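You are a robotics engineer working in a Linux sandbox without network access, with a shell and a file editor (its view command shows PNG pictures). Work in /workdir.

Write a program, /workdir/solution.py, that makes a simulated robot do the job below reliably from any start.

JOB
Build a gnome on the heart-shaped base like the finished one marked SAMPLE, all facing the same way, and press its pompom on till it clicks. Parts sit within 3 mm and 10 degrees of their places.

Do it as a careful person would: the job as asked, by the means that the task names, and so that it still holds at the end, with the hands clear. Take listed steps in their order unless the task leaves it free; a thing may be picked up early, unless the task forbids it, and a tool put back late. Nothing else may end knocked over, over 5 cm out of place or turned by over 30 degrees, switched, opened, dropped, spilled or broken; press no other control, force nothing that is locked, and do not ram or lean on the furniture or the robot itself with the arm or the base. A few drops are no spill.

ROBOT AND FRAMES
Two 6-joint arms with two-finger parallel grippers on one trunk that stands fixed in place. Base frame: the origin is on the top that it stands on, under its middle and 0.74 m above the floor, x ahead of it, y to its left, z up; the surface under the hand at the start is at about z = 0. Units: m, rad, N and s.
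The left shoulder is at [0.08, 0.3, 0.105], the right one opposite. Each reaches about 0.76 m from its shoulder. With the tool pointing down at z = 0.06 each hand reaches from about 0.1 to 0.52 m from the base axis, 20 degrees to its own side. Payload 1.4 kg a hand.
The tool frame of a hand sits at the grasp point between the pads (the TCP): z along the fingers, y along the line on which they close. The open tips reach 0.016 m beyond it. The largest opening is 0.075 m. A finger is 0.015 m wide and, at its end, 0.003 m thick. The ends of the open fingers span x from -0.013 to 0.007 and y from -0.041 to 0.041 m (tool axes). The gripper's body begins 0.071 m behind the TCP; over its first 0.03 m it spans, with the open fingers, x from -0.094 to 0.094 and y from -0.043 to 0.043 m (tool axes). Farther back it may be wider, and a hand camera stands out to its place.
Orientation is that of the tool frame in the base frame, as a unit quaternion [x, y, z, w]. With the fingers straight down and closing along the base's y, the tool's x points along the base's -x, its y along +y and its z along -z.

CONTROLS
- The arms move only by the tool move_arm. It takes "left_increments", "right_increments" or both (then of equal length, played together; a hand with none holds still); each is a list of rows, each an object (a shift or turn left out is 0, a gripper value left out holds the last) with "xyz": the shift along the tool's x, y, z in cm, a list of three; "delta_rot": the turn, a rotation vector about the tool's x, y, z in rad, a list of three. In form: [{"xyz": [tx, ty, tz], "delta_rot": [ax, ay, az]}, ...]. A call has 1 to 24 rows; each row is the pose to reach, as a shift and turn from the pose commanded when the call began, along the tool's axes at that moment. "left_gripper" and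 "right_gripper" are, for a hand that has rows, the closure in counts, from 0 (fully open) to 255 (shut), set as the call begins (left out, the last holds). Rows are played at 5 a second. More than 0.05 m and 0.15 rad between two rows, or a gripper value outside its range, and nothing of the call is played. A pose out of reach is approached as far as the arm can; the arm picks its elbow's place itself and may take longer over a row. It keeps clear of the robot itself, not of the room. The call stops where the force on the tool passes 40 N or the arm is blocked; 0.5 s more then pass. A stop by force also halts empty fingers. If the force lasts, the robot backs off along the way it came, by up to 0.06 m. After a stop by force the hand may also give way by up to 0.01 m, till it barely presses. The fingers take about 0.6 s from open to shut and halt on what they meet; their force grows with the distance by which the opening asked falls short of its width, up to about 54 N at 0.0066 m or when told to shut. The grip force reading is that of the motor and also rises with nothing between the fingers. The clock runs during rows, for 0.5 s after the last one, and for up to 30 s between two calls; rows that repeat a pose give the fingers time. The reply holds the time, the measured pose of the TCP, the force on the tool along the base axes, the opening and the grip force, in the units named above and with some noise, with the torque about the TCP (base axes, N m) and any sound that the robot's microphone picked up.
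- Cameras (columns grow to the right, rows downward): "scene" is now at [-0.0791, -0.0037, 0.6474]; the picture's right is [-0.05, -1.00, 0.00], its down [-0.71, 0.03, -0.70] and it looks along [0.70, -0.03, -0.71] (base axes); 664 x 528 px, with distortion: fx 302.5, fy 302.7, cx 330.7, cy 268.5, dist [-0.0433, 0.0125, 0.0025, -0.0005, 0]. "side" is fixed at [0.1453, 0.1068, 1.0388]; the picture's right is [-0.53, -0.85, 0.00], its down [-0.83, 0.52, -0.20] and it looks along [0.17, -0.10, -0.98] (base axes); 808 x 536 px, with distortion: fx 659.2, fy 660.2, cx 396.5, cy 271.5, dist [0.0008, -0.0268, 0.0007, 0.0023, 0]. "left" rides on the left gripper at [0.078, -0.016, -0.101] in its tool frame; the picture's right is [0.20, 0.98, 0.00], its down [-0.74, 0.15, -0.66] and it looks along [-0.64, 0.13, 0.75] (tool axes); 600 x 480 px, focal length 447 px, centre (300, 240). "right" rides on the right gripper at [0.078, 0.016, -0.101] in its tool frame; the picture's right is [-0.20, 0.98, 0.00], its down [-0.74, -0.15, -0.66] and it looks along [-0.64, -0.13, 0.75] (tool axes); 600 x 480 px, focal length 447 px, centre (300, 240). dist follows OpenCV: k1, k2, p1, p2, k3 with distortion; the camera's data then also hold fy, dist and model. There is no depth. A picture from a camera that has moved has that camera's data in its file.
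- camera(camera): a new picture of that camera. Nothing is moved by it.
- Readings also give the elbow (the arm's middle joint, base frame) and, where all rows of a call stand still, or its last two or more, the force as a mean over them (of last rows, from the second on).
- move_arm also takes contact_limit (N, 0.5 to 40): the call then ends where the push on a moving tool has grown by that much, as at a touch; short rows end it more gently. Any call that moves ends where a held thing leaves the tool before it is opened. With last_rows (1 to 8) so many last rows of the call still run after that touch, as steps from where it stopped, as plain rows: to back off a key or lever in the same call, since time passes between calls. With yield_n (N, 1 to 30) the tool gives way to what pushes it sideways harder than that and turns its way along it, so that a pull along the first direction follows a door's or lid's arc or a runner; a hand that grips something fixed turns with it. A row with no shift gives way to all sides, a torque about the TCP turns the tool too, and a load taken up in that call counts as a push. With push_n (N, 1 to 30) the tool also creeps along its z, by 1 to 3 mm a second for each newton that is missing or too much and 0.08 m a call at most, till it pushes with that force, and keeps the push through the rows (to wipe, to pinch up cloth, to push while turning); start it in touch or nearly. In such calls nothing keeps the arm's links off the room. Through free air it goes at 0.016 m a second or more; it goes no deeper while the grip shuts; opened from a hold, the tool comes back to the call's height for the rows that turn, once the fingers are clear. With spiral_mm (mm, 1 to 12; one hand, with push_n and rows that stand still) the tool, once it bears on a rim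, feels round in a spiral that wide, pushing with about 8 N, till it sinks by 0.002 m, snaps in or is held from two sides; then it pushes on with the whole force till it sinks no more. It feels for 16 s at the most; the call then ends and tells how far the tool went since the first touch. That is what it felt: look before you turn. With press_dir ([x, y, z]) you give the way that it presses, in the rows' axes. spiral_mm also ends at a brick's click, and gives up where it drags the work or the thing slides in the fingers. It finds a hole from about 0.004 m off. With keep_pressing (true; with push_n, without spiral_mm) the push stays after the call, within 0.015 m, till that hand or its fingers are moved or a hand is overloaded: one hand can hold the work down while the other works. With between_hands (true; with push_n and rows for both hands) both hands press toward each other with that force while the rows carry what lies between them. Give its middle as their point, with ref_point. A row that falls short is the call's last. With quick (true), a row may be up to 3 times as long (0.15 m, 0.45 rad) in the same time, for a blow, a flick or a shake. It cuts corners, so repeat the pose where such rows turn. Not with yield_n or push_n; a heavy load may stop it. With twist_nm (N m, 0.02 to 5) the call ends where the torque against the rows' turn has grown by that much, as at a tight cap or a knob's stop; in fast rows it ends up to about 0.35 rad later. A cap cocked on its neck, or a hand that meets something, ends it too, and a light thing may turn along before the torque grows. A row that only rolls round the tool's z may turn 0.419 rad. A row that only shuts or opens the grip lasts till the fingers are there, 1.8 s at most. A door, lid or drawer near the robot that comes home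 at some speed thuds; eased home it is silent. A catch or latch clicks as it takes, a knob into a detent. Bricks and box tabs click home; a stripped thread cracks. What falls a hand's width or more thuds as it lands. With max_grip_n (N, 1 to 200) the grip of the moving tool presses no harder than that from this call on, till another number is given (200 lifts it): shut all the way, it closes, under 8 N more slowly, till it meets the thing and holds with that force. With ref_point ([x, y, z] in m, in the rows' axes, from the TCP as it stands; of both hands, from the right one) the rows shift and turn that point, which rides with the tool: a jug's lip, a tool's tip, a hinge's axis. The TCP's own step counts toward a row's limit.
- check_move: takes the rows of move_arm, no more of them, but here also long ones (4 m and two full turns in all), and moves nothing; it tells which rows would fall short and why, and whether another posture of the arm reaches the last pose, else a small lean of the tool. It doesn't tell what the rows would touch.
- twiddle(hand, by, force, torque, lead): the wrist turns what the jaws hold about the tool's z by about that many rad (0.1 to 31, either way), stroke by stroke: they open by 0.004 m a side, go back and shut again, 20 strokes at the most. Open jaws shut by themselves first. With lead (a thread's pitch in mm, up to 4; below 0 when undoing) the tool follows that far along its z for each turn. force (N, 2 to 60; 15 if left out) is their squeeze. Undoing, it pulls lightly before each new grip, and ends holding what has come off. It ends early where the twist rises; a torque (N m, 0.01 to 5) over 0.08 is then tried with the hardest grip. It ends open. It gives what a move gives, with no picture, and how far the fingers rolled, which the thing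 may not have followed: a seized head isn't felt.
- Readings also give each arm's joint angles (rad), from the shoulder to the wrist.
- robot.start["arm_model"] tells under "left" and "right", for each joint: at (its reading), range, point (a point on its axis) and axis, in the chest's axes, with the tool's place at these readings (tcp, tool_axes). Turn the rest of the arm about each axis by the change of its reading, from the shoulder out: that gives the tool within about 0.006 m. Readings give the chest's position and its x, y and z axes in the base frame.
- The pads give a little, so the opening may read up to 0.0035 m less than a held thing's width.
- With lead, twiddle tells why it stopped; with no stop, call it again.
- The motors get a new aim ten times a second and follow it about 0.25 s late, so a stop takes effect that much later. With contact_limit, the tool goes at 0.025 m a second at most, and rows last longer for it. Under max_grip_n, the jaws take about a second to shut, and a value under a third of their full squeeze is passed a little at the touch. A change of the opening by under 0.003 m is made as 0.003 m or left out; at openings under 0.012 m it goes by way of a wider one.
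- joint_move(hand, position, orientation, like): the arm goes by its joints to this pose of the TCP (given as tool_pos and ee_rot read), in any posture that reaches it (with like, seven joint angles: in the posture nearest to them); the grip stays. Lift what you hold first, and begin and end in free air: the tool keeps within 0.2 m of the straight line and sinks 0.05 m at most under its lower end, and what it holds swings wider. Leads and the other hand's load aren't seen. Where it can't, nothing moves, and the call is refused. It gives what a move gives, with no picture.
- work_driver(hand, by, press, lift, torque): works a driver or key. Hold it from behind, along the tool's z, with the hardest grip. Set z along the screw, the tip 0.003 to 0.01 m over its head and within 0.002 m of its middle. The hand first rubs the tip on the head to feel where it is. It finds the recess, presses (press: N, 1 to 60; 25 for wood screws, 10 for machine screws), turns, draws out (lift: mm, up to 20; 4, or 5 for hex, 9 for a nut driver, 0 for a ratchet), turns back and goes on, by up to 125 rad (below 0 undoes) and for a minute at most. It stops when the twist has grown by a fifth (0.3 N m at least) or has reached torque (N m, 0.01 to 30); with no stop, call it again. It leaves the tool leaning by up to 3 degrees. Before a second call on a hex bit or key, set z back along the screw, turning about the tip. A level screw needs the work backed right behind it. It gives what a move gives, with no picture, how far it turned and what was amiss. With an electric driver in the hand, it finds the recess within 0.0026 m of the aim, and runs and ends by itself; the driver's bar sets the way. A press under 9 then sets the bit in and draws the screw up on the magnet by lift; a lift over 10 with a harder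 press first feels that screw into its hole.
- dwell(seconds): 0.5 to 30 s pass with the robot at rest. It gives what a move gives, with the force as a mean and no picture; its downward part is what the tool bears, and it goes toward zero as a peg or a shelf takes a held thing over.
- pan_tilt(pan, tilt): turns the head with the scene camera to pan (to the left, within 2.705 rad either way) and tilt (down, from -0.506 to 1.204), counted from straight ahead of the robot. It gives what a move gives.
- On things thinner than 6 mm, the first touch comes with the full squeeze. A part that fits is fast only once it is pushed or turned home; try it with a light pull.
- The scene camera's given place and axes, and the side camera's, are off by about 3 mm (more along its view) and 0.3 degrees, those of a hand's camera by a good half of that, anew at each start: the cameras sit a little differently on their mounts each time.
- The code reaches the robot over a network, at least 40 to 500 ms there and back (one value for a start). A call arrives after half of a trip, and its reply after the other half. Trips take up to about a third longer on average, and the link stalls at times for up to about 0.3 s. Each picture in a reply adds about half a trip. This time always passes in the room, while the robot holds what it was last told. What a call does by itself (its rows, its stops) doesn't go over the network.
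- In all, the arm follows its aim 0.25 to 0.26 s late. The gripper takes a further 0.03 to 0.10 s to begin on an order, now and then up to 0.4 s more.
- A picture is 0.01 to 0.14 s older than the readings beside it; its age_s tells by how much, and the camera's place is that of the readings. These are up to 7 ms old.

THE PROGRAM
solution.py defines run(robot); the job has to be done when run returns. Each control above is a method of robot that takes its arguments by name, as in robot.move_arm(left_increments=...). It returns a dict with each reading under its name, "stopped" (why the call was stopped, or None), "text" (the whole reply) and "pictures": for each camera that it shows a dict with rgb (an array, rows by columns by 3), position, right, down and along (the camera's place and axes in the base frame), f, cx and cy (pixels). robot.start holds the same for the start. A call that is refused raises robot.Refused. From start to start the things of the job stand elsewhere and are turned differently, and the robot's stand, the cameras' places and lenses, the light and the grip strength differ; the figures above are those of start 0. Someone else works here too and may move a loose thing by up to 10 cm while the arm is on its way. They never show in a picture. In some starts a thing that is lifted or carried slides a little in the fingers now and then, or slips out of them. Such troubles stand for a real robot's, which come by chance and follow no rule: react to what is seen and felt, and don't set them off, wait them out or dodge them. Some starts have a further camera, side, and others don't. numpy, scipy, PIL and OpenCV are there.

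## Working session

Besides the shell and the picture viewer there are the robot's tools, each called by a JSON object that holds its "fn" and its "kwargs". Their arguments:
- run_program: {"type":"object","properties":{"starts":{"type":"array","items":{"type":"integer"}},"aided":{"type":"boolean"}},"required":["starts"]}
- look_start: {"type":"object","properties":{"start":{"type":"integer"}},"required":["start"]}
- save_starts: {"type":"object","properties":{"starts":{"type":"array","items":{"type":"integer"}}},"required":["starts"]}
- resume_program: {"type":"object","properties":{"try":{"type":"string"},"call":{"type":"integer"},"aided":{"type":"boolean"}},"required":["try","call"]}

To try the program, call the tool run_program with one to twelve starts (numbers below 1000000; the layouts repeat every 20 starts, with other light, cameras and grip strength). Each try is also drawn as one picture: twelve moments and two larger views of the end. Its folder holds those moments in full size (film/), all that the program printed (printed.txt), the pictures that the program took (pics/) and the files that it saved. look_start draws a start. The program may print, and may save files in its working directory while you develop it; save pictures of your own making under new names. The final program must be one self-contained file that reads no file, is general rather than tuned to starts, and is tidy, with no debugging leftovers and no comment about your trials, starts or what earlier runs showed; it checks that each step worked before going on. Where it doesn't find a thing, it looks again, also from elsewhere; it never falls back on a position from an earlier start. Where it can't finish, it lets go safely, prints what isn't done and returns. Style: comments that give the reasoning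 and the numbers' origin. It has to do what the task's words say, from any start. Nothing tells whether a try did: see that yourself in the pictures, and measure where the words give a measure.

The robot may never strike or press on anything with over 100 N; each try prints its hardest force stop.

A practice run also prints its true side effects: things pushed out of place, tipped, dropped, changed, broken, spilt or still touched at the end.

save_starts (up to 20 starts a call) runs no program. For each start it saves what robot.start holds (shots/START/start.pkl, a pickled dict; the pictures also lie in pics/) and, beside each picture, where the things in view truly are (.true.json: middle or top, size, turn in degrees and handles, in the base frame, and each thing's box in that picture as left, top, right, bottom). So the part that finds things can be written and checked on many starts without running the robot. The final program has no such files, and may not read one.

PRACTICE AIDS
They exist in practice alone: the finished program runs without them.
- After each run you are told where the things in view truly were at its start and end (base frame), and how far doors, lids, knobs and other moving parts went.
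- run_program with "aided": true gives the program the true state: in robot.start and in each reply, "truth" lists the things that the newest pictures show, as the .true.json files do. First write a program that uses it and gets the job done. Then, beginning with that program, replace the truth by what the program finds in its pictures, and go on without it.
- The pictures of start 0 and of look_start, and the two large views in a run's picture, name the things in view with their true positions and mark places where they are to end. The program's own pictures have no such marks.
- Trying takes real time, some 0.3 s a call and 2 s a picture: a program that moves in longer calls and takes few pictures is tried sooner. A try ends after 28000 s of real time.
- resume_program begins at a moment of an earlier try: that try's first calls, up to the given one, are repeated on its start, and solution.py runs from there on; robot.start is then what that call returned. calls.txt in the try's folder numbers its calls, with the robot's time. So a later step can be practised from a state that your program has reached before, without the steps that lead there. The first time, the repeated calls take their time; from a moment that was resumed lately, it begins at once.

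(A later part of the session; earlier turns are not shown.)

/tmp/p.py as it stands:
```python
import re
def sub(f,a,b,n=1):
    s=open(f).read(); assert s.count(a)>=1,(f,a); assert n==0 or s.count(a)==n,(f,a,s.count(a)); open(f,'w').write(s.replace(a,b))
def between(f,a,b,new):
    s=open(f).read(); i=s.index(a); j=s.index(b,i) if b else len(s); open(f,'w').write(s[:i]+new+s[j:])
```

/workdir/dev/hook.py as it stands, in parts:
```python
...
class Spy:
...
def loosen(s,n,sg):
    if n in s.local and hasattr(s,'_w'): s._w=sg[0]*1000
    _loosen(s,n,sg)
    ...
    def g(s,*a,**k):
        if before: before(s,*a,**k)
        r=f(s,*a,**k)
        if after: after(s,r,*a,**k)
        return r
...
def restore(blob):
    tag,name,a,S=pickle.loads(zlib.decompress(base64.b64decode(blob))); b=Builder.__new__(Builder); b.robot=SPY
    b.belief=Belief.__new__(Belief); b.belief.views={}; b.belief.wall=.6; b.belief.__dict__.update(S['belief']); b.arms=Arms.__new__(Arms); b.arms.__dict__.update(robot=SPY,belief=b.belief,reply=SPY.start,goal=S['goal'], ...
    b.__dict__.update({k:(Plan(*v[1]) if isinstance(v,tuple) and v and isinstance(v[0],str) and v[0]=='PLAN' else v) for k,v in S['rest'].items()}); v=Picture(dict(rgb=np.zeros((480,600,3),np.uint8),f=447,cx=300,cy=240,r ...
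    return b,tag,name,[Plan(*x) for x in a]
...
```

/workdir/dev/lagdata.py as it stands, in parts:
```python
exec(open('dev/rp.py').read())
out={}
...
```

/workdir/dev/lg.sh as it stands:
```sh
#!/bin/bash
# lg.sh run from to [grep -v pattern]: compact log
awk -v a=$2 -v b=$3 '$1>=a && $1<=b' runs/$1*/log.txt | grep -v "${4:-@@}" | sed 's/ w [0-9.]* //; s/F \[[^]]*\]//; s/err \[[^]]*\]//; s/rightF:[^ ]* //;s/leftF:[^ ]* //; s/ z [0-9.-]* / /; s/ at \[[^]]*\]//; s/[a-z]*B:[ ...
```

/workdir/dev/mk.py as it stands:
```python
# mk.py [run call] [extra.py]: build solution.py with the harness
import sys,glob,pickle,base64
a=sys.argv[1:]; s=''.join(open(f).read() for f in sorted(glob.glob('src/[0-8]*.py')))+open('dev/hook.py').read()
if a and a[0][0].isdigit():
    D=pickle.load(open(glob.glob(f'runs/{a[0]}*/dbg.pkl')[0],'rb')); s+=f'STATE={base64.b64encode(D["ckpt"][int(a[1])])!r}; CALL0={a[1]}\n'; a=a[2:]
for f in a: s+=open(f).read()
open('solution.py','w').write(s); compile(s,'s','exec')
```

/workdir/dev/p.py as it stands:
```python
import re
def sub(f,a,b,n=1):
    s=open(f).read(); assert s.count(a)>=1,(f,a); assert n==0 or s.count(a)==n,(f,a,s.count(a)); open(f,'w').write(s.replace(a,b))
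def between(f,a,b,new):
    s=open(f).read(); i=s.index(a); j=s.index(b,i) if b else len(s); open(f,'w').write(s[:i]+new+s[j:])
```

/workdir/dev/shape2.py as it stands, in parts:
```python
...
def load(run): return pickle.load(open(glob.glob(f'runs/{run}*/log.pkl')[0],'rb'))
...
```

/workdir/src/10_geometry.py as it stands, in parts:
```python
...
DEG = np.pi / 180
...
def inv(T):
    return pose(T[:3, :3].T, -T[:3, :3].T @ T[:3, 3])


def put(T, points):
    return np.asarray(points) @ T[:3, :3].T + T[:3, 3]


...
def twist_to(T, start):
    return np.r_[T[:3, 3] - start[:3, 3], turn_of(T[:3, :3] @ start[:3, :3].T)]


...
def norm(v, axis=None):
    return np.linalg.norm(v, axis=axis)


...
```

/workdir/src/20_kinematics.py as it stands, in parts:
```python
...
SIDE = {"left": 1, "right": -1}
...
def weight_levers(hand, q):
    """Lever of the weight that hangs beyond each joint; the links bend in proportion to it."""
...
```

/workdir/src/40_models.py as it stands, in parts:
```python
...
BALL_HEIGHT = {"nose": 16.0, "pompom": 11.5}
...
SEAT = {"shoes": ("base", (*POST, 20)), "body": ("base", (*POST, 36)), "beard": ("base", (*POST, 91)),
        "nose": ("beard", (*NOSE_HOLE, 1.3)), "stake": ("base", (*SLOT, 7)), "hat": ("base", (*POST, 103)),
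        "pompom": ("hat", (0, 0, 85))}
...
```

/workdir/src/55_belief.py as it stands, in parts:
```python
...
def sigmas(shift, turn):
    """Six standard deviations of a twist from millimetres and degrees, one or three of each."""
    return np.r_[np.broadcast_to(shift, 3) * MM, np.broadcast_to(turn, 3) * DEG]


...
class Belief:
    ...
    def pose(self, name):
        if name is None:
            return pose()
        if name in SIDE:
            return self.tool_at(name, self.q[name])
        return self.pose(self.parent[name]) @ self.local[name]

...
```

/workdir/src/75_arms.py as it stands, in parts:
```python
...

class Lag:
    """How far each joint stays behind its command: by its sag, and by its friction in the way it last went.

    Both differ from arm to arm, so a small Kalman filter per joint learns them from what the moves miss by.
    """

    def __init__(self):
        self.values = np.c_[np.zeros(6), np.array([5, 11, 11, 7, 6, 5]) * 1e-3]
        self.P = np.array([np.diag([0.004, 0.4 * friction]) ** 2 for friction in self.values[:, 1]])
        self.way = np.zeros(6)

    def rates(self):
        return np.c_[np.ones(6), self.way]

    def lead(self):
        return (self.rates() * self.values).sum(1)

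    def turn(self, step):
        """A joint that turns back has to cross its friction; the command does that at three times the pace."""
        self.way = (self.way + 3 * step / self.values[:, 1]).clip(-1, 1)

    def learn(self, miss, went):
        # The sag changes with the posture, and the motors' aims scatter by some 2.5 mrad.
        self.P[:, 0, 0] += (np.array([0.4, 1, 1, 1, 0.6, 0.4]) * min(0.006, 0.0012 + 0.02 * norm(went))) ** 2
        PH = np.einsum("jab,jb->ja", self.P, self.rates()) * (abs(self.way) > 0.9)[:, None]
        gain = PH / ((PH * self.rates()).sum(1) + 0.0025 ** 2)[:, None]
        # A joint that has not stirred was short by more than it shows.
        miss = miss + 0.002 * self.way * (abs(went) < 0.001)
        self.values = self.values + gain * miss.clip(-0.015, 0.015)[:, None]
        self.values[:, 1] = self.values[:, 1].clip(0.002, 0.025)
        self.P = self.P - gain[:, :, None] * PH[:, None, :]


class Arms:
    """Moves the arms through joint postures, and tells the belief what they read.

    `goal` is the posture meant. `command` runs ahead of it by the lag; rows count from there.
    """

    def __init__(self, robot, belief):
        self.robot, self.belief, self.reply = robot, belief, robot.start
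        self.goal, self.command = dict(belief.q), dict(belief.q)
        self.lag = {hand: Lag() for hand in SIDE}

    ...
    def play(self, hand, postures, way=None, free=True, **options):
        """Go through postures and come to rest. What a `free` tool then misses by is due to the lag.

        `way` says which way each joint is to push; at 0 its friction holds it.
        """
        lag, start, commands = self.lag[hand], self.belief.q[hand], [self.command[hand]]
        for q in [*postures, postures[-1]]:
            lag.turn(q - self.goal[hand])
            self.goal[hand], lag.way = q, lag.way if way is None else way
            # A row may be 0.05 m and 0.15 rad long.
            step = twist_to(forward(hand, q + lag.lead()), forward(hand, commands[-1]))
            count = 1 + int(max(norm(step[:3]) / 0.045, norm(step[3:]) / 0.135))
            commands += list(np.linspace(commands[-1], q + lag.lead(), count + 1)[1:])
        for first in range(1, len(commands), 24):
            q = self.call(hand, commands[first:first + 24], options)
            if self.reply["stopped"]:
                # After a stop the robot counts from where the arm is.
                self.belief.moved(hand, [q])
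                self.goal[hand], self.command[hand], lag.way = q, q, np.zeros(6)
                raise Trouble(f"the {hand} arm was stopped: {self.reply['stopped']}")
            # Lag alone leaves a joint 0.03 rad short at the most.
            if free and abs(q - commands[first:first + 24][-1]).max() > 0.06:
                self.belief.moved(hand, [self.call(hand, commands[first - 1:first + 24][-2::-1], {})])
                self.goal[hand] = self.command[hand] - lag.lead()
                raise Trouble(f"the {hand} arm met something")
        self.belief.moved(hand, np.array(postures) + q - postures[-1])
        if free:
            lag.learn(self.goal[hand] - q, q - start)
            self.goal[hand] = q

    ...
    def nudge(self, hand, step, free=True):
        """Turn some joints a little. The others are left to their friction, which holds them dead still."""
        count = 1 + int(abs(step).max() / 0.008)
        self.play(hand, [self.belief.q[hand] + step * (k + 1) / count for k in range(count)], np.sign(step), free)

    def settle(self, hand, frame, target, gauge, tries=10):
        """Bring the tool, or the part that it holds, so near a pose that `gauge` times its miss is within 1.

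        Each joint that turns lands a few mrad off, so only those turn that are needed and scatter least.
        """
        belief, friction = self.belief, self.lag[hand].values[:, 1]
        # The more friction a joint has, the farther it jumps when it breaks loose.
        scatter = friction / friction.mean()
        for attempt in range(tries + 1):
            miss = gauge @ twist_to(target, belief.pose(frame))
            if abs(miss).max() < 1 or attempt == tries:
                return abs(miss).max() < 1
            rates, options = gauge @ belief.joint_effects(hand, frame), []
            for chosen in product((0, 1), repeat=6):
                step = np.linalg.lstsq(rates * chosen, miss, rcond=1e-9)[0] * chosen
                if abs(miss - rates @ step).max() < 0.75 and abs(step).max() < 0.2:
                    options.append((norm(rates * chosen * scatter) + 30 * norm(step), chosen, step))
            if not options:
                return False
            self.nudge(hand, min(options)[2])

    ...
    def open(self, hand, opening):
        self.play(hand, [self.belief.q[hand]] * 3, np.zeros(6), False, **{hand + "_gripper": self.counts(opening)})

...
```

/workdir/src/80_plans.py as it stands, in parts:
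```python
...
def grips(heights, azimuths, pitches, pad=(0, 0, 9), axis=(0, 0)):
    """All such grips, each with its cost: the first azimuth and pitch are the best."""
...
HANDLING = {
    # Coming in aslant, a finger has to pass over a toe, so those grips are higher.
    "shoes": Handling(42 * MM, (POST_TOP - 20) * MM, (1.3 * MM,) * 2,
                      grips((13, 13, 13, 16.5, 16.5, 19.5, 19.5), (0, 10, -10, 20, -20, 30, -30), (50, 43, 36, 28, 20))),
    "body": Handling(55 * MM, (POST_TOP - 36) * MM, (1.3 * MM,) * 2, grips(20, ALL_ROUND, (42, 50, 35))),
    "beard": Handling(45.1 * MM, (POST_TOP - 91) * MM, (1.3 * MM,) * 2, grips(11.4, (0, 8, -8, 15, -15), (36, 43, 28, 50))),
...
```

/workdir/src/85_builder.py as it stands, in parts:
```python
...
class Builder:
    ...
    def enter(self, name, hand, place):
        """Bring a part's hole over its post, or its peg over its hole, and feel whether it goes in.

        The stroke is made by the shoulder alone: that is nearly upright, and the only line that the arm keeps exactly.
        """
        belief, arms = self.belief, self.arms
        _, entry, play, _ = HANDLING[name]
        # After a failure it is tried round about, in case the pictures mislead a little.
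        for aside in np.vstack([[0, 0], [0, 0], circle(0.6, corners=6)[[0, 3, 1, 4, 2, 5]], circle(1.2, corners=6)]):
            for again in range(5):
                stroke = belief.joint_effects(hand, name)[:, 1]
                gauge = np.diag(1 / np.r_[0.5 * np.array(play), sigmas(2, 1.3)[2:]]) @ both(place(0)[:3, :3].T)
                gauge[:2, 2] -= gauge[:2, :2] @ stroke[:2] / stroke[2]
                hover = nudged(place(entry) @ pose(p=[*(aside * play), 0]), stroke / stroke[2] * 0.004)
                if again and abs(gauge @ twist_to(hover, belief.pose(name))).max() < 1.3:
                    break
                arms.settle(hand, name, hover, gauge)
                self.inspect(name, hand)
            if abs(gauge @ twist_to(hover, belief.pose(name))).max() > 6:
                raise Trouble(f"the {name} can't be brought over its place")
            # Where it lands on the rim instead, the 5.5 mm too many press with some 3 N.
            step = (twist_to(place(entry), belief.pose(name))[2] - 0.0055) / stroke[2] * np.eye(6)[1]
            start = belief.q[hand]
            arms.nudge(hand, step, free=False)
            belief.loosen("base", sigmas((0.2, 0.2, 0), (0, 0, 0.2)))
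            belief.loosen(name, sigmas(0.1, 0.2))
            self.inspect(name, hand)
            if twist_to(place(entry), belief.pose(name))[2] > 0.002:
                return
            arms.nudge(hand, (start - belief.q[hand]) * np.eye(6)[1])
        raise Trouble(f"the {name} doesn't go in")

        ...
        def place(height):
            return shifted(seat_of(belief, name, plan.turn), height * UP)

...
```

```bash
cd /workdir; cat > dev/c7.py <<'E'
import pickle,numpy as np
np.set_printoptions(precision=2,suppress=True,linewidth=170)
D=pickle.load(open('dev/lag.pkl','rb'))
FR=np.array([[3.7,3,10,6.8,4.7,6.3],[0,39,0,22,105,0]])*1e-3; SAG=np.array([0,-9.5,-7,-45,-65,0])*1e-3
W=np.array([2,2.5,3.5,4,2.5,2.5])*1e-3
def ev(wander=1,length=.1,base=.2,meas=.0025,ss=.15,old=False):
    E=[[] for _ in range(6)]
    for k in D:
        x=np.c_[np.zeros(6),np.ones(6)]; P=np.array([np.diag([wander*w,ss])**2 for w in W]); prev=None
        for m in D[k]:
            dq=m['q']-m['q0']; e=m['cs'][-1]-m['q']; d=np.diff(m['cs'],axis=0); w=np.sign(dq); L=m['lever']
            ok=(abs(dq)>.002)&(abs(e)<.035)&~(w*d[-6:]<-.002).any(0)
            if m['goal'] is None: continue
            if m['way'] is not None:
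                ok&=m['way']==w
                if (abs(m['way'])%1>0).any() or abs(m['way']).sum()>=5: ok[:]=False
                if m['near'] and m['way'][1]>0 and abs(m['way']).sum()==1: ok[:]=False
            kept=np.exp(-np.linalg.norm(dq)/length)*(1-base); x[:,0]*=kept; P[:,0,:]*=kept; P[:,:,0]*=kept; P[:,0,0]+=(wander*W)**2*(1-kept**2)
            H=np.c_[np.ones(6),w*(FR[0]+FR[1]*abs(L))]; r=e-SAG*L-(H*x).sum(1)
            if m['way'] is not None:
                for j in np.flatnonzero(ok): E[j].append((e-prev[:,0]-w*prev[:,1])[j] if old else r[j])
            PH=np.einsum('jab,jb->ja',P,H)*ok[:,None]; g=PH/((PH*H).sum(1)+meas**2)[:,None]; x+=g*r[:,None]; P-=g[:,:,None]*PH[:,None,:]; prev=m['lag']
    return np.array([np.sqrt(np.mean(np.square(e)))*1e3 for e in E]),np.array([np.mean(e)*1e3 for e in E])
print('old',*ev(old=True))
for kw in [{},dict(wander=.001),dict(length=.03),dict(length=.5),dict(length=3),dict(base=.05),dict(base=.5),dict(meas=.0015),dict(meas=.004),dict(ss=.05),dict(ss=.3),dict(base=.05,length=.5,meas=.004)]: print(kw,*ev(**kw))
E
python dev/c7.py
```

```text
old [2.54 4.01 6.29 5.12 3.08 3.31] [-0.05 -0.2  -0.08  0.25  0.3   0.03]
{} [2.45 3.5  5.85 5.   2.76 3.23] [-0.13 -0.39  0.04  0.45  0.22 -0.  ]
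{'wander': 0.001} [2.61 3.74 5.56 5.74 2.87 3.27] [-0.17 -0.4   0.33  0.65  0.31 -0.05]
{'length': 0.03} [2.52 3.59 5.72 5.14 2.78 3.21] [-0.12 -0.41  0.16  0.47  0.25 -0.03]
{'length': 0.5} [2.36 3.45 5.87 4.96 2.77 3.23] [-0.15 -0.38  0.01  0.42  0.22  0.01]
{'length': 3} [2.34 3.44 5.84 4.97 2.77 3.23] [-0.16 -0.38  0.02  0.38  0.22  0.01]
{'base': 0.05} [2.41 3.43 5.87 4.93 2.73 3.24] [-0.14 -0.35  0.05  0.41  0.22  0.02]
{'base': 0.5} [2.52 3.59 5.74 5.23 2.79 3.22] [-0.13 -0.41  0.1   0.54  0.25 -0.03]
{'meas': 0.0015} [2.46 3.51 6.12 5.03 2.78 3.31] [-0.15 -0.38 -0.07  0.44  0.19  0.01]
{'meas': 0.004} [2.48 3.54 5.63 5.07 2.77 3.19] [-0.11 -0.41  0.14  0.48  0.26 -0.01]
{'ss': 0.05} [2.44 3.44 5.9  5.21 2.78 3.22] [-0.08 -0.41 -0.01  0.42  0.21  0.  ]
{'ss': 0.3} [2.48 3.54 5.84 4.95 2.77 3.28] [-0.18 -0.38  0.05  0.47  0.23 -0.01]
{'base': 0.05, 'length': 0.5, 'meas': 0.004} [2.35 3.38 5.48 4.83 2.74 3.16] [-0.14 -0.34  0.15  0.33  0.29  0.01]
```

```bash
cd /workdir; python - <<'E'
exec(open('dev/p.py').read())
f='src/75_arms.py'
between(f,'class Lag:','class Arms:','''class Lag:
    """How far each joint stays behind its command: by its sag, and by its friction in the way it last went.

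    Both grow with the lever of the weight on the joint; the numbers are fitted to the joints' readings.
    A small Kalman filter per joint follows the rest: an offset that wanders, and a factor on the friction.
    """

    FRICTION = np.array([3.7, 3, 10, 6.8, 4.7, 6.3]) * 1e-3
    FRICTION_PER_LEVER = np.array([0, 39, 0, 22, 105, 0]) * 1e-3
    SAG_PER_LEVER = np.array([0, -9.5, -7, -45, -65, 0]) * 1e-3
    WANDER = np.array([2, 2.5, 3.5, 4, 2.5, 2.5]) * 1e-3

    def __init__(self, hand):
        self.hand, self.way, self.values = hand, np.zeros(6), np.c_[np.zeros(6), np.ones(6)]
        self.P = np.array([np.diag([wander, 0.15]) ** 2 for wander in self.WANDER])

    def friction(self, q):
        return self.FRICTION + self.FRICTION_PER_LEVER * abs(weight_levers(self.hand, q))

    def rates(self, q):
        return np.c_[np.ones(6), self.way * self.friction(q)]

    def lead(self, q):
        return self.SAG_PER_LEVER * weight_levers(self.hand, q) + (self.rates(q) * self.values).sum(1)

    def turn(self, q, step):
        """A joint that turns back has to cross its friction; the command does that at three times the pace."""
        self.way = (self.way + 3 * step / self.friction(q)).clip(-1, 1)

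    def learn(self, q, miss, went):
        self.P[:, 0, 0] += self.WANDER ** 2 * min(1, 0.12 + 4 * norm(went))
        PH = np.einsum("jab,jb->ja", self.P, self.rates(q)) * (abs(self.way) > 0.9)[:, None]
        # Each move lands some 3.5 mrad off by chance.
        gain = PH / ((PH * self.rates(q)).sum(1) + 0.0035 ** 2)[:, None]
        # A joint that has not stirred was short by more than it shows.
        miss = miss + 0.003 * self.way * (abs(went) < 0.001)
        self.values = (self.values + gain * miss.clip(-0.015, 0.015)[:, None]).clip([-0.015, 0.5], [0.015, 1.8])
        self.P = self.P - gain[:, :, None] * PH[:, None, :]


''')
sub(f,"{hand: Lag() for hand in SIDE}","{hand: Lag(hand) for hand in SIDE}")
sub(f,"lag.turn(q - self.goal[hand])","lag.turn(q, q - self.goal[hand])")
sub(f,"q + lag.lead()","q + lag.lead(q)",2)
sub(f,"self.command[hand] - lag.lead()","self.command[hand] - lag.lead(q)")
sub(f,"lag.learn(self.goal[hand] - q, q - start)","lag.learn(q, self.goal[hand] - q, q - start)")
sub(f,"self.lag[hand].values[:, 1]","self.lag[hand].friction(self.belief.q[hand])")
sub('dev/hook.py',"lag={h:Lag() for h in SIDE}); [b.arms.lag[h].__dict__.update(S['lag'][h]) for h in SIDE]","lag={h:Lag(h) for h in SIDE}); [b.arms.lag[h].__dict__.update(S['lag'][h] if 'hand' in S['lag'][h] else dict(way=S['lag'][h]['way'])) for h in SIDE]")
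f='src/85_builder.py'
between(f,"            # Where it lands on the rim instead","            belief.loosen(\"base\", sigmas((0.2","""            start = belief.q[hand]
            # Where it lands on the rim instead, the millimetres too many press with some 0.6 N each.
            for depth in (0.0055, 0.009):
                if sunk() < 0.003:
                    arms.nudge(hand, (sunk() - depth) / stroke[2] * np.eye(6)[1], free=False)
""")
sub(f,"            if twist_to(place(entry), belief.pose(name))[2] > 0.002:","            if sunk() > 0.002:")
sub(f,"""        _, entry, play, _ = HANDLING[name]
""","""        _, entry, play, _ = HANDLING[name]

        def sunk():
            return twist_to(place(entry), belief.pose(name))[2]

""")
E
python dev/mk.py;  python dev/ov.py 028_start20 2 .9 131:beard:-5:90 131:beard:-5:90r 130:beard:-5:190 130:beard:-5:190r
```

```text
(no output)
```

View /workdir/v/a.png

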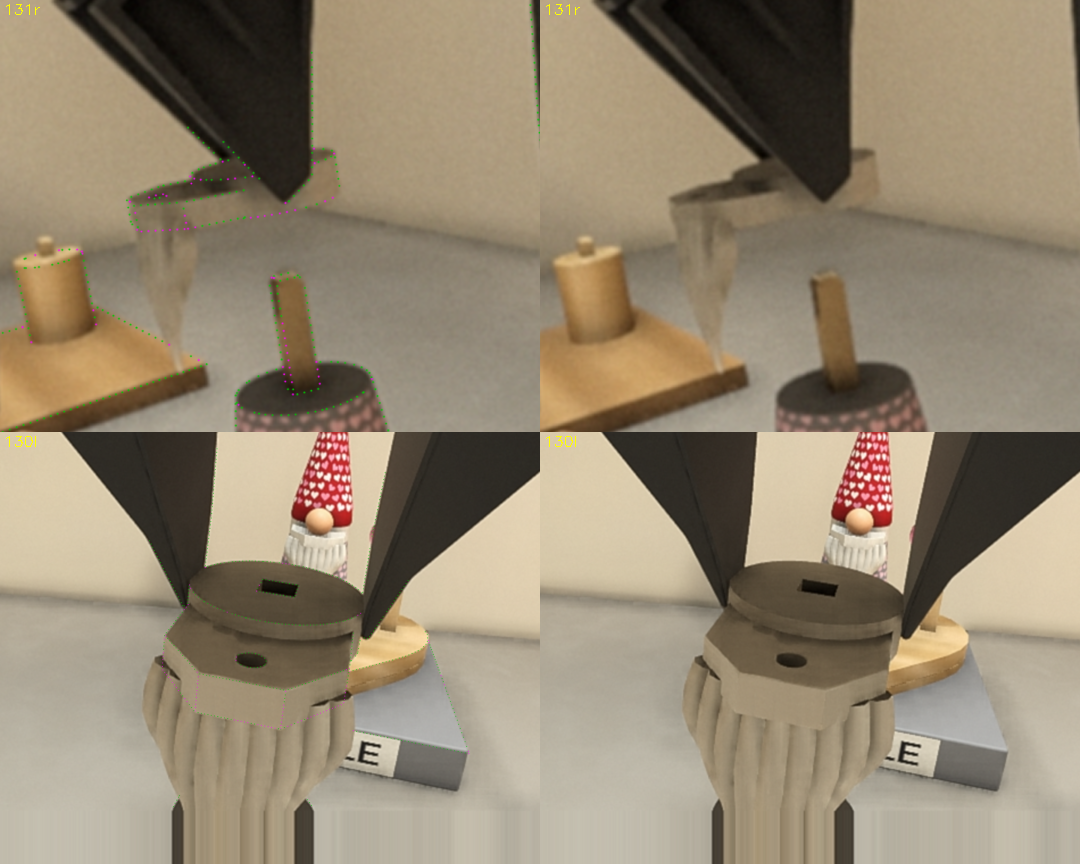

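```bash
cd /workdir; cat > dev/slides.py <<'E'
exec(open('dev/rp.py').read())
import re
for d in sorted(sum([glob.glob(f'runs/{a}*/dbg.pkl') for a in sys.argv[1:]],[])):
    L=pickle.load(open(d,'rb'))['looks']; o=[]; last={}
    for e in L:
        for h in SIDE:
            F=e['poses'][h+' fingers']
            for n in SEAT:
                if n not in e['poses']: continue
                T=inv(F)@e['poses'][n]; k=(h,n)
                if abs(e['opening'][h]-HANDLING[n].width)<.004 and norm(T[:3,3])<.11 and min(norm((T@g)[:3,3]) for _,g in HANDLING[n].grips[::1])<.015:
                    if k in last:
                        t=twist_to(T,last[k]); g=put(inv(last[k]),[0,0,.009]); s=norm(put(T,g)-[0,0,.009])
                        if s>.0013 or norm(t[3:])>2.5*DEG and n not in BALL_HEIGHT: o.append('%d %s %.1fmm %.0fd'%(e['n'],n,s*1000,norm(t[3:])/DEG))
                    last[k]=T
                else: last.pop(k,None)
    print(d[5:-8],o)
E
python dev/slides.py 026 027 028; grep -h "!!" runs/02[678]*/log.txt | awk '{$1=$2="";print}' | sort | uniq -c
```

```text
026_start4 []
026_start5 []
026_start6 []
026_start7 []
026_start8 ['51 shoes 4.8mm 1d', '53 shoes 3.7mm 1d']
026_start9 []
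027_start10 []
027_start11 []
027_start12 []
027_start13 ['274 hat 1.0mm 4d']
027_start14 []
027_start15 []
027_start16 []
027_start9 []
028_start14 []
028_start17 []
028_start18 []
028_start19 []
028_start20 []
028_start21 []
028_start22 []
028_start23 []
028_start24 []
028_start26 []
     22   !! snap
```

```bash
cd /workdir; dev/lg.sh 026_start8 44 58; grep -l "left the tool" runs/*/log.txt runs/*/printed.txt 2>/dev/null | tr '\n' ' '; ls runs | tr '\n' ' ' | cut -c1-900; grep -h -B3 -A1 "left the tool" runs/014*/log.txt | cut -c1-200
```

```text
 44 97 move l 5 
 45 97 look l shoes:.82/249/12 beard:.78/89/2 body:.69/84/0 
 45 97 == CKPT insert shoes
 47 104 move l 25 [shoes xy [-1.0 0.5] (entry+19.7) rot [-0.2 0.1 -0.1]]
 49 112 move r 26 [shoes xy [-0.6 0.6] (entry+20.3) rot [-0.2 0.0 -0.2]]
 50 112 look l shoes:.91/250/5 base:.76/57/2 stake:.76/215/2 [shoes xy [-2.9 -2.4] (entry+23.0) rot [0.2 -0.1 0.2]]
 51 112 look r base:.83/179/4 shoes:.85/161/5!3.0 [shoes xy [-7.4 -7.6] (entry+23.3) rot [0.5 -0.4 0.0]]
 52 114 move l 4 [shoes xy [-2.2 -1.7] (entry+4.2) rot [-0.4 0.2 -0.0]]
 53 114 look l shoes:.92/250/4 base:.91/63/1 stake:.75/216/1 [shoes xy [0.4 -1.6] (entry+5.1) rot [-0.5 0.6 0.4]]
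 54 114 look r base:.83/167/1 shoes:.85/152/3 [shoes xy [0.2 -2.1] (entry+5.4) rot [-0.6 0.7 0.3]]
 55 117 move l .-+-.- [shoes xy [0.6 -0.0] (entry+4.4) rot [1.0 0.4 -0.4]]
 56 118 move l .....- [shoes xy [0.5 0.1] (entry+4.2) rot [1.0 0.6 -0.5]]
 57 120 move l ...+++ [shoes xy [0.3 -0.2] (entry+3.9) rot [0.7 0.3 0.0]]
 58 120 look l shoes:.91/250/0 base:.90/66/0 stake:.76/212/1 [shoes xy [0.3 -0.2] (entry+3.7) rot [0.7 0.3 0.1]]
runs/014_start0/log.txt runs/016_start0/log.txt runs/017_start0/log.txt runs/014_start0/printed.txt runs/016_start0/printed.txt runs/017_start0/printed.txt 002_start3 003_start3 003_start8 004_start3 004_start8 005_start3 005_start8 006_start0 007_start20 007_start21 007_start22 007_start23 007_start24 007_start25 007_start26 007_start27 007_start28 007_start29 008_start23 009_start23 010_start23 011_start23 012_start0 013_start0 014_start0 015_start0 016_start0 017_start0 018_start1 018_start2 019_start2 019_start3 020_start3 021_start3 022_start3 023_start3 024_start3 025_start4 025_start5 025_start6 025_start7 026_start4 026_start5 026_start6 026_start7 026_start8 026_start9 027_start10 027_start11 027_start12 027_start13 027_start14 027_start15 027_start16 027_start9 028_start14 028_start17 028_start18 028_start19 028_start20 028_start21 028_start22 028_start23 028_start24 028_start26 
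 45    0 == CKPT insert shoes
 46   92 !! stopped in row 8 (left hand): the held thing left the tool; the commanded pose is now the measured one ['stopped in row 8 (left hand): the held thing left the tool; the commanded pose is n
 46   92 TROUBLE the left arm was stopped: stopped in row 8 (left hand): the held thing left the tool; the commanded pose is now the measured one
 46   92 ^^^^^^^^^^^^^^^^^^^^^^^
--
    r=f(s,*a,**k)
  File "solution.py", line 1098, in send
    raise Trouble(f"the {hand} arm was stopped: {self.reply['stopped']}")
<run_path>.Trouble: the left arm was stopped: stopped in row 8 (left hand): the held thing left the tool; the commanded pose is now the measured one
```

```bash
cd /workdir; python - <<'E'
import glob,re
for f in sorted(glob.glob('runs/02[5-8]*/log.txt')):
    L=open(f).read().split('\n'); S=[(i,l) for i,l in enumerate(L) if ' survey ' in l]
    if 'start14' in f or len(S)<2: continue
    P=lambda l:{m[0]:list(map(int,m[1:])) for m in re.findall(r'(\w+):(-?\d+),(-?\d+),(-?\d+)/(-?\d+)',l)}
    a=P(S[0][1]); i,l=S[1]; b=P(l); t=[k for k in range(i) if 'TROUBLE' in L[k]][-1]
    mv=[x for x in L[:t] if ' move ' in x][-1]; tk=[x for x in L[:t] if '==' in x][-1]
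    print(f[5:-8],'|',tk[9:32],'|',re.search(r'at \[.*?\]',mv)[0],'|',L[t][:3],L[t][17:],'|',[(k,a[k],b[k]) for k in b if k in a and k in L[t]])
E
```

```text
025_start5 | == take shoes left cost | at [299 305  34] |  24 the left hand closed on 48 mm, not on the shoes | [('shoes', [302, 306, 15, -89], [306, 305, 15, -90])]
025_start6 | == take nose left cost  | at [283 306  79] | 134 the left camera doesn't show the nose | [('nose', [291, 306, 15, -90], [465, 331, 0, -91])]
025_start7 | == take shoes left cost | at [259 258  37] |  23 the left hand closed on 44 mm, not on the shoes | [('shoes', [258, 256, 15, -90], [263, 259, 15, -90])]
026_start5 | == take shoes left cost | at [254 288 100] |  15 the left camera doesn't show the shoes | [('shoes', [310, 305, 15, -90], [300, 244, 15, -104])]
026_start9 | == take base right cost | at [278  18 165] |  17 the right camera doesn't show the base | [('base', [313, 37, 0, 104], [338, 81, 0, 104])]
028_start18 | == CKPT insert shoes | at [375 -61 149] | 147 the shoes doesn't go in | [('shoes', [310, 312, 15, -92], [211, 361, 196, -73])]
028_start20 | == take shoes left cost | at [265 289 100] |  34 the left camera doesn't show the shoes | [('shoes', [313, 307, 15, -90], [317, 232, 15, -113])]
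028_start26 | == take pompom left cos | at [ 250 -139  107] | 252 the left camera doesn't show the pompom | [('pompom', [283, -191, 28, -97], [237, -265, 28, -98])]
```

```bash
cd /workdir
python dev/mk.py
```

```text
(no output)
```

{"fn": "run_program", "kwargs": {"starts": [0,1,25,27,28,29,30,31], "aided": true}}

```text
start 0: the program ran to its end; ended at 445 s after 293 calls; force stops 0; side effects: none; picture: runs/029_start0/film.png
truly, at the start (base frame, m): gnome base middle [0.349, -0.103, 0.064], turned 28.0 degrees; gnome shoe block middle [0.297, 0.305, 0.023], turned -90.0 degrees; gnome body middle [0.395, 0.215, 0.043], turned -90.0 degrees; gnome beard middle [0.395, 0.305, 0.052], turned -90.0 degrees; gnome nose middle [0.325, 0.122, 0.013], turned 130.0 degrees; gnome hat middle [0.391, -0.445, 0.075], turned -91.0 degrees; heart stake middle [0.412, -0.345, 0.054], turned -91.0 degrees; pink pompom middle [0.292, -0.369, 0.04], turned -91.0 degrees; beard board middle [0.345, 0.26, 0.041], turned -90.0 degrees; hat board middle [0.337, -0.39, 0.014], turned -91.0 degrees; sample gnome middle [0.599, -0.162, 0.121], turned -103.0 degrees
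truly, at the end (base frame, m): gnome base middle [0.35, -0.103, 0.064], turned -104.0 degrees; gnome shoe block middle [0.359, -0.091, 0.028], turned -104.0 degrees; gnome body middle [0.371, -0.094, 0.064], turned -104.0 degrees; gnome beard middle [0.362, -0.091, 0.074], turned -104.0 degrees; gnome nose middle [0.339, -0.086, 0.105], turned 119.0 degrees; gnome hat middle [0.371, -0.094, 0.15], turned -107.0 degrees; heart stake middle [0.367, -0.161, 0.058], turned -104.0 degrees; pink pompom middle [0.371, -0.094, 0.2], turned -44.0 degrees; hat board middle [0.337, -0.389, 0.014], turned -91.0 degrees; beard board middle [0.345, 0.26, 0.041], turned -90.0 degrees
286  429 !!  snap

start 1: the program ran to its end; ended at 628 s after 311 calls; force stops 0; side effects: none; picture: runs/029_start1/film.png
truly, at the start (base frame, m): gnome base middle [0.259, -0.074, 0.064], turned 165.0 degrees; gnome shoe block middle [0.247, 0.255, 0.023], turned -90.0 degrees; gnome body middle [0.345, 0.165, 0.043], turned -90.0 degrees; gnome beard middle [0.345, 0.255, 0.052], turned -90.0 degrees; gnome nose middle [0.24, 0.165, 0.02], turned -90.0 degrees; gnome hat middle [0.332, -0.426, 0.075], turned -89.0 degrees; heart stake middle [0.35, -0.325, 0.054], turned -89.0 degrees; pink pompom middle [0.231, -0.352, 0.04], turned -89.0 degrees; sample gnome middle [0.522, -0.329, 0.121], turned -73.0 degrees; beard board middle [0.295, 0.21, 0.041], turned -90.0 degrees; hat board middle [0.276, -0.371, 0.014], turned -89.0 degrees
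truly, at the end (base frame, m): gnome base middle [0.263, -0.076, 0.064], turned -73.0 degrees; gnome shoe block middle [0.264, -0.061, 0.028], turned -73.0 degrees; gnome body middle [0.277, -0.057, 0.064], turned -74.0 degrees; gnome beard middle [0.266, -0.06, 0.074], turned -73.0 degrees; gnome nose middle [0.244, -0.067, 0.105], turned -118.0 degrees; gnome hat middle [0.276, -0.058, 0.15], turned -73.0 degrees; heart stake middle [0.306, -0.117, 0.058], turned -73.0 degrees; pink pompom middle [0.276, -0.058, 0.2], turned 2.0 degrees; hat board middle [0.276, -0.371, 0.014], turned -89.0 degrees; beard board middle [0.295, 0.21, 0.041], turned -90.0 degrees; sample gnome middle [0.522, -0.329, 0.121], turned -73.0 degrees
 24   64 !! stopped in row 6 (left hand): the held thing left the tool; the commanded pose is now the measured one 
 24   64 TROUBLE the left arm was stopped: stopped in row 6 (left hand): the held thing left the tool; the commanded pose is now the measured one
302  606 !!  snap

start 25: the program ran to its end; ended at 551 s after 304 calls; force stops 0; side effects: none; picture: runs/029_start25/film.png
truly, at the start (base frame, m): gnome base middle [0.325, -0.072, 0.064], turned -139.0 degrees; gnome shoe block middle [0.297, 0.305, 0.023], turned -90.0 degrees; gnome body middle [0.395, 0.215, 0.043], turned -90.0 degrees; gnome beard middle [0.395, 0.305, 0.052], turned -90.0 degrees; gnome nose middle [0.294, 0.086, 0.013], turned -132.0 degrees; gnome hat middle [0.406, -0.358, 0.075], turned -74.0 degrees; heart stake middle [0.398, -0.257, 0.054], turned -75.0 degrees; pink pompom middle [0.289, -0.313, 0.04], turned -74.0 degrees; beard board middle [0.345, 0.26, 0.041], turned -90.0 degrees; hat board middle [0.338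, -0.32, 0.014], turned -75.0 degrees; sample gnome middle [0.61, -0.22, 0.121], turned -69.0 degrees
truly, at the end (base frame, m): gnome base middle [0.323, -0.07, 0.064], turned -69.0 degrees; gnome shoe block middle [0.323, -0.055, 0.028], turned -69.0 degrees; gnome body middle [0.335, -0.051, 0.064], turned -68.0 degrees; gnome beard middle [0.326, -0.055, 0.074], turned -68.0 degrees; gnome nose middle [0.304, -0.064, 0.105], turned -65.0 degrees; gnome hat middle [0.335, -0.051, 0.15], turned -69.0 degrees; heart stake middle [0.37, -0.108, 0.058], turned -69.0 degrees; pink pompom middle [0.335, -0.051, 0.2], turned -23.0 degrees; hat board middle [0.338, -0.32, 0.014], turned -75.0 degrees; beard board middle [0.345, 0.26, 0.041], turned -90.0 degrees
 52  111 TROUBLE the left camera doesn't show the body
296  532 !!  snap

start 27: the program ran to its end; ended at 113 s after 61 calls; force stops 0; side effects: none; picture: runs/029_start27/film.png
truly, at the start (base frame, m): gnome base middle [0.305, -0.038, 0.064], turned -158.0 degrees; gnome shoe block middle [0.247, 0.255, 0.023], turned -90.0 degrees; gnome body middle [0.345, 0.165, 0.043], turned -90.0 degrees; gnome beard middle [0.345, 0.255, 0.052], turned -90.0 degrees; gnome nose middle [0.13, -0.036, 0.013], turned -146.0 degrees; gnome hat middle [0.342, -0.411, 0.075], turned -58.0 degrees; heart stake middle [0.306, -0.316, 0.054], turned -58.0 degrees; pink pompom middle [0.217, -0.4, 0.04], turned -58.0 degrees; beard board middle [0.295, 0.21, 0.041], turned -90.0 degrees; sample gnome middle [0.557, -0.306, 0.121], turned -88.0 degrees; hat board middle [0.266, -0.393, 0.014], turned -58.0 degrees
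truly, at the end (base frame, m): gnome base middle [0.306, -0.037, 0.064], turned -163.0 degrees; gnome shoe block middle [0.509, 0.116, 0.008], turned -51.0 degrees; gnome body middle [0.345, 0.165, 0.043], turned -90.0 degrees; gnome beard middle [0.345, 0.255, 0.052], turned -90.0 degrees; gnome nose middle [0.13, -0.036, 0.013], turned -146.0 degrees; gnome hat middle [0.342, -0.411, 0.075], turned -58.0 degrees; heart stake middle [0.306, -0.316, 0.054], turned -58.0 degrees; pink pompom middle [0.217, -0.4, 0.04], turned -58.0 degrees; hat board middle [0.266, -0.393, 0.014], turned -58.0 degrees; beard board middle [0.295, 0.21, 0.041], turned -90.0 degrees; sample gnome middle [0.557, -0.306, 0.121], turned -88.0 degrees
 26   57 !! stopped in row 16 (left hand): the held thing left the tool; the commanded pose is now the measured one 
 26   57 TROUBLE the left arm was stopped: stopped in row 16 (left hand): the held thing left the tool; the commanded pose is now the measured one
 52   98 TROUBLE no grip reaches the shoes and its place
 58  110 TROUBLE no grip reaches the shoes and its place
 61  113 TROUBLE no grip reaches the shoes and its place

start 28: the program ran to its end; ended at 517 s after 297 calls; force stops 0; side effects: none; picture: runs/029_start28/film.png
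truly, at the start (base frame, m): gnome base middle [0.259, -0.034, 0.064], turned 10.0 degrees; gnome shoe block middle [0.247, 0.355, 0.023], turned -90.0 degrees; gnome body middle [0.345, 0.265, 0.043], turned -90.0 degrees; gnome beard middle [0.345, 0.355, 0.052], turned -90.0 degrees; gnome nose middle [0.397, 0.088, 0.013], turned -115.0 degrees; gnome hat middle [0.343, -0.357, 0.075], turned -89.0 degrees; heart stake middle [0.361, -0.257, 0.054], turned -89.0 degrees; pink pompom middle [0.242, -0.283, 0.04], turned -89.0 degrees; beard board middle [0.295, 0.31, 0.041], turned -90.0 degrees; hat board middle [0.287, -0.303, 0.014], turned -89.0 degrees; sample gnome middle [0.553, -0.22, 0.121], turned -112.0 degrees
truly, at the end (base frame, m): gnome base middle [0.264, -0.037, 0.064], turned -113.0 degrees; gnome shoe block middle [0.274, -0.026, 0.028], turned -113.0 degrees; gnome body middle [0.286, -0.031, 0.064], turned -113.0 degrees; gnome beard middle [0.276, -0.027, 0.074], turned -113.0 degrees; gnome nose middle [0.254, -0.018, 0.105], turned -139.0 degrees; gnome hat middle [0.286, -0.031, 0.15], turned -112.0 degrees; heart stake middle [0.271, -0.097, 0.058], turned -113.0 degrees; pink pompom middle [0.286, -0.031, 0.2], turned -67.0 degrees; beard board middle [0.294, 0.31, 0.041], turned -90.0 degrees; hat board middle [0.287, -0.303, 0.014], turned -89.0 degrees; sample gnome middle [0.553, -0.22, 0.121], turned -112.0 degrees
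290  499 !!  snap

start 29: the program ran to its end; ended at 583 s after 338 calls; force stops 0; side effects: none; picture: runs/029_start29/film.png
truly, at the start (base frame, m): gnome base middle [0.305, 0.034, 0.064], turned 105.0 degrees; gnome shoe block middle [0.247, 0.355, 0.023], turned -90.0 degrees; gnome body middle [0.345, 0.265, 0.043], turned -90.0 degrees; gnome beard middle [0.345, 0.355, 0.052], turned -90.0 degrees; gnome nose middle [0.167, -0.036, 0.013], turned 61.0 degrees; gnome hat middle [0.324, -0.337, 0.075], turned -85.0 degrees; heart stake middle [0.334, -0.236, 0.054], turned -85.0 degrees; pink pompom middle [0.218, -0.271, 0.04], turned -85.0 degrees; beard board middle [0.295, 0.31, 0.041], turned -90.0 degrees; hat board middle [0.264, -0.287, 0.014], turned -85.0 degrees; sample gnome middle [0.571, -0.194, 0.121], turned -104.0 degrees
truly, at the end (base frame, m): gnome base middle [0.309, 0.029, 0.064], turned -105.0 degrees; gnome shoe block middle [0.318, 0.041, 0.028], turned -104.0 degrees; gnome body middle [0.33, 0.038, 0.064], turned -105.0 degrees; gnome beard middle [0.32, 0.04, 0.074], turned -104.0 degrees; gnome nose middle [0.298, 0.046, 0.105], turned 92.0 degrees; gnome hat middle [0.33, 0.038, 0.15], turned -104.0 degrees; heart stake middle [0.325, -0.029, 0.058], turned -104.0 degrees; pink pompom middle [0.33, 0.038, 0.2], turned -61.0 degrees; beard board middle [0.295, 0.309, 0.041], turned -90.0 degrees; hat board middle [0.264, -0.287, 0.014], turned -85.0 degrees; sample gnome middle [0.571, -0.194, 0.121], turned -104.0 degrees
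330  564 !!  snap

start 30: the program ran to its end; ended at 545 s after 302 calls; force stops 0; side effects: none; picture: runs/029_start30/film.png
truly, at the start (base frame, m): gnome base middle [0.25, -0.113, 0.064], turned -67.0 degrees; gnome shoe block middle [0.255, 0.315, 0.023], turned -96.0 degrees; gnome body middle [0.342, 0.215, 0.043], turned -96.0 degrees; gnome beard middle [0.352, 0.304, 0.052], turned -96.0 degrees; gnome nose middle [0.238, 0.226, 0.02], turned -96.0 degrees; gnome hat middle [0.354, -0.448, 0.075], turned -88.0 degrees; heart stake middle [0.371, -0.348, 0.054], turned -88.0 degrees; pink pompom middle [0.252, -0.376, 0.04], turned -88.0 degrees; beard board middle [0.297, 0.265, 0.041], turned -96.0 degrees; sample gnome middle [0.507, -0.238, 0.121], turned -91.0 degrees; hat board middle [0.298, -0.395, 0.014], turned -88.0 degrees
truly, at the end (base frame, m): gnome base middle [0.253, -0.109, 0.064], turned -91.0 degrees; gnome shoe block middle [0.259, -0.095, 0.028], turned -91.0 degrees; gnome body middle [0.272, -0.095, 0.064], turned -91.0 degrees; gnome beard middle [0.262, -0.095, 0.074], turned -91.0 degrees; gnome nose middle [0.238, -0.095, 0.105], turned -121.0 degrees; gnome hat middle [0.272, -0.095, 0.15], turned -91.0 degrees; heart stake middle [0.283, -0.161, 0.058], turned -91.0 degrees; pink pompom middle [0.272, -0.095, 0.2], turned 0.0 degrees; hat board middle [0.298, -0.395, 0.014], turned -88.0 degrees; beard board middle [0.297, 0.265, 0.041], turned -96.0 degrees; sample gnome middle [0.507, -0.238, 0.121], turned -91.0 degrees
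294  525 !!  snap

start 31: the program ran to its end; ended at 445 s after 312 calls; force stops 0; side effects: none; picture: runs/029_start31/film.png
truly, at the start (base frame, m): gnome base middle [0.319, -0.017, 0.064], turned -126.0 degrees; gnome shoe block middle [0.297, 0.305, 0.023], turned -90.0 degrees; gnome body middle [0.395, 0.215, 0.043], turned -90.0 degrees; gnome beard middle [0.395, 0.305, 0.052], turned -90.0 degrees; gnome nose middle [0.29, 0.215, 0.02], turned -90.0 degrees; gnome hat middle [0.377, -0.471, 0.075], turned -100.0 degrees; heart stake middle [0.413, -0.376, 0.054], turned -100.0 degrees; pink pompom middle [0.291, -0.379, 0.04], turned -100.0 degrees; beard board middle [0.345, 0.26, 0.041], turned -90.0 degrees; hat board middle [0.332, -0.407, 0.014], turned -100.0 degrees; sample gnome middle [0.57, -0.234, 0.121], turned -99.0 degrees
truly, at the end (base frame, m): gnome base middle [0.327, -0.011, 0.064], turned -97.0 degrees; gnome shoe block middle [0.334, 0.001, 0.028], turned -96.0 degrees; gnome body middle [0.346, 0.001, 0.064], turned -96.0 degrees; gnome beard middle [0.337, 0.001, 0.074], turned -97.0 degrees; gnome nose middle [0.314, 0.004, 0.105], turned -112.0 degrees; gnome hat middle [0.347, 0.0, 0.15], turned -97.0 degrees; heart stake middle [0.354, -0.067, 0.058], turned -97.0 degrees; pink pompom middle [0.347, 0.0, 0.2], turned -38.0 degrees; hat board middle [0.332, -0.407, 0.014], turned -100.0 degrees; beard board middle [0.344, 0.26, 0.041], turned -90.0 degrees; sample gnome middle [0.57, -0.234, 0.121], turned -99.0 degrees
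227  322 !! stopped in row 9 (right hand): the held thing left the tool; the commanded pose is now the measured one 
227  322 TROUBLE the right arm was stopped: stopped in row 9 (right hand): the held thing left the tool; the commanded pose is now the measured one
304  428 !!  snap
```

```bash
cd /workdir; for a in "1 21 32" "27 22 52" "31 222 240"; do set -- $a; echo "--- $1"; awk -v a=$2 -v b=$3 '$1>=a && $1<=b' runs/029_start$1/log.txt | grep -v look | sed 's/err \[[^]]*\]//' | cut -c1-190 | grep -v '  move [lr] [-.+]\{6\}'; done; grep CKPT runs/029_start31/log.txt | awk '{printf "%s ", $1 substr($5,1,1) $6}'
```

```text
--- 1
 24   64 !! stopped in row 6 (left hand): the held thing left the tool; the commanded pose is now the measured one 
 24   64 TROUBLE the left arm was stopped: stopped in row 6 (left hand): the held thing left the tool; the commanded pose is now the measured one
 27   72   move l 11 at [255 249 237]  F [-0.6, 1.0, -2.7] w 19.9 
 28   75   move l 10 at [219 358 223]  F [0.0, -1.4, -2.9] w 19.9 
 29   77   move r 1 at [ 243 -435  205]  F [0.2, 0.1, 0.9] w 74.9 
 30   77 survey wall 0.519 beardB:0.83/99/0 hatB:0.83/112/0 base:0.87/151/0 sample:0.73/132/0 shoes:0.76/106/0 base:258,-74,0/165 sample:516,-331,0/-73 beardB:295,208,0/-90 hatB:273,-372,0/-
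 30   77 == CKPT arrange shoes
 30   77 == take shoes left cost 1.4 az 0 pitch 50 turn 0
 31   86   move l 7 at [222 244  99]  F [1.4, 1.4, 0.6] w 74.9 
--- 27
 24   53   move l 4 at [254 252  76]  F [0.6, -0.6, -1.1] w 40.6 
 25   53 == CKPT insert shoes
 26   57 !! stopped in row 16 (left hand): the held thing left the tool; the commanded pose is now the measured one 
 26   57 TROUBLE the left arm was stopped: stopped in row 16 (left hand): the held thing left the tool; the commanded pose is now the measured one
 29   63   move l 5 at [326 -26 240]  F [-2.0, 2.8, -2.7] w 20.0 
 30   68   move l 23 at [218 359 222]  F [2.1, -1.1, 1.4] w 20.0 
 31   69   move r 1 at [ 239 -443  214]  F [-0.8, 0.3, 0.7] w 75.0 
 32   69 survey wall 0.517 beardB:0.79/106/1 hatB:0.82/111/0 base:0.85/159/0 sample:0.74/125/0 shoes:0.72/100/1 base:308,-39,0/-158 sample:558,-310,0/-88 beardB:296,209,0/-90 hatB:266,-395,0
 32   69 == CKPT arrange shoes
 32   69 == take base left cost 0.2 az 0 pitch 36 turn -5
 33   78   move l 22 at [284  16  84]  F [-0.2, -0.1, 1.6] w 74.7 
 35   81   move l 6 at [326 -45 166]  F [-2.2, 3.2, -2.6] w 38.7 
 37   82   move l 3 at [325 -46 146]  F [1.7, -2.1, 0.7] w 38.7 
 39   84   move l 2 at [324 -47 129]  F [1.7, -2.0, 0.2] w 38.7 
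 47   94   move l 5 at [324 -45 126]  F [-3.2, 3.0, -2.4] w 8.8 
 49   95   move l 3 at [325 -45 125]  F [1.8, -3.7, 2.2] w 8.8 
 51   98   move l 4 at [325 -45 155]  F [-1.5, 1.7, -1.4] w 38.7 
 52   98 TROUBLE no grip reaches the shoes and its place
--- 31
224  315   move r 5 at [ 368 -479   86]  F [-1.2, 0.6, -2.4] w 44.6 
225  315 == CKPT insert hat
226  320   move l 19 at [218 357 223]  F [0.3, -1.2, -2.5] w 75.0 
227  322 !! stopped in row 9 (right hand): the held thing left the tool; the commanded pose is now the measured one 
227  322 TROUBLE the right arm was stopped: stopped in row 9 (right hand): the held thing left the tool; the commanded pose is now the measured one
230  328   move r 8 at [ 417 -361  204]  F [-3.5, 1.8, -3.2] w 20.0 
231  330   move l 1 at [218 357 222]  F [1.0, -0.7, 1.0] w 75.0 
233  336   move r 26 at [ 236 -436  204]  F [1.4, -0.2, 1.6] w 20.0 
234  336 survey wall 0.585 beardB:0.78/140/1 hatB:0.81/120/0 base:0.89/96/0 sample:0.61/124/0 hat:0.79/46/0 base:315,-20,0/-100 sample:565,-238,0/-100 beardB:343,257,0/-90 hatB:326,-410,0/-1
234  336 == CKPT arrange hat
234  336 == take hat right cost 1.1 az 60 pitch 46 turn 0
235  338   move l 1 at [217 357 222]  F [1.1, -0.2, 0.1] w 75.0 
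237  347   move r 28 at [ 355 -463  136]  F [-1.1, 2.8, -1.7] w 75.0 
239  349   move r 3 at [ 392 -427   88]  F [2.1, -3.1, 0.1] w 75.0 
12ashoes 24ishoes 48abody 77ibody 100abeard 114ibeard 138anose 151inose 173astake 187istake 212ahat 225ihat 234ahat 248ihat 269apompom 285ipompom 
```

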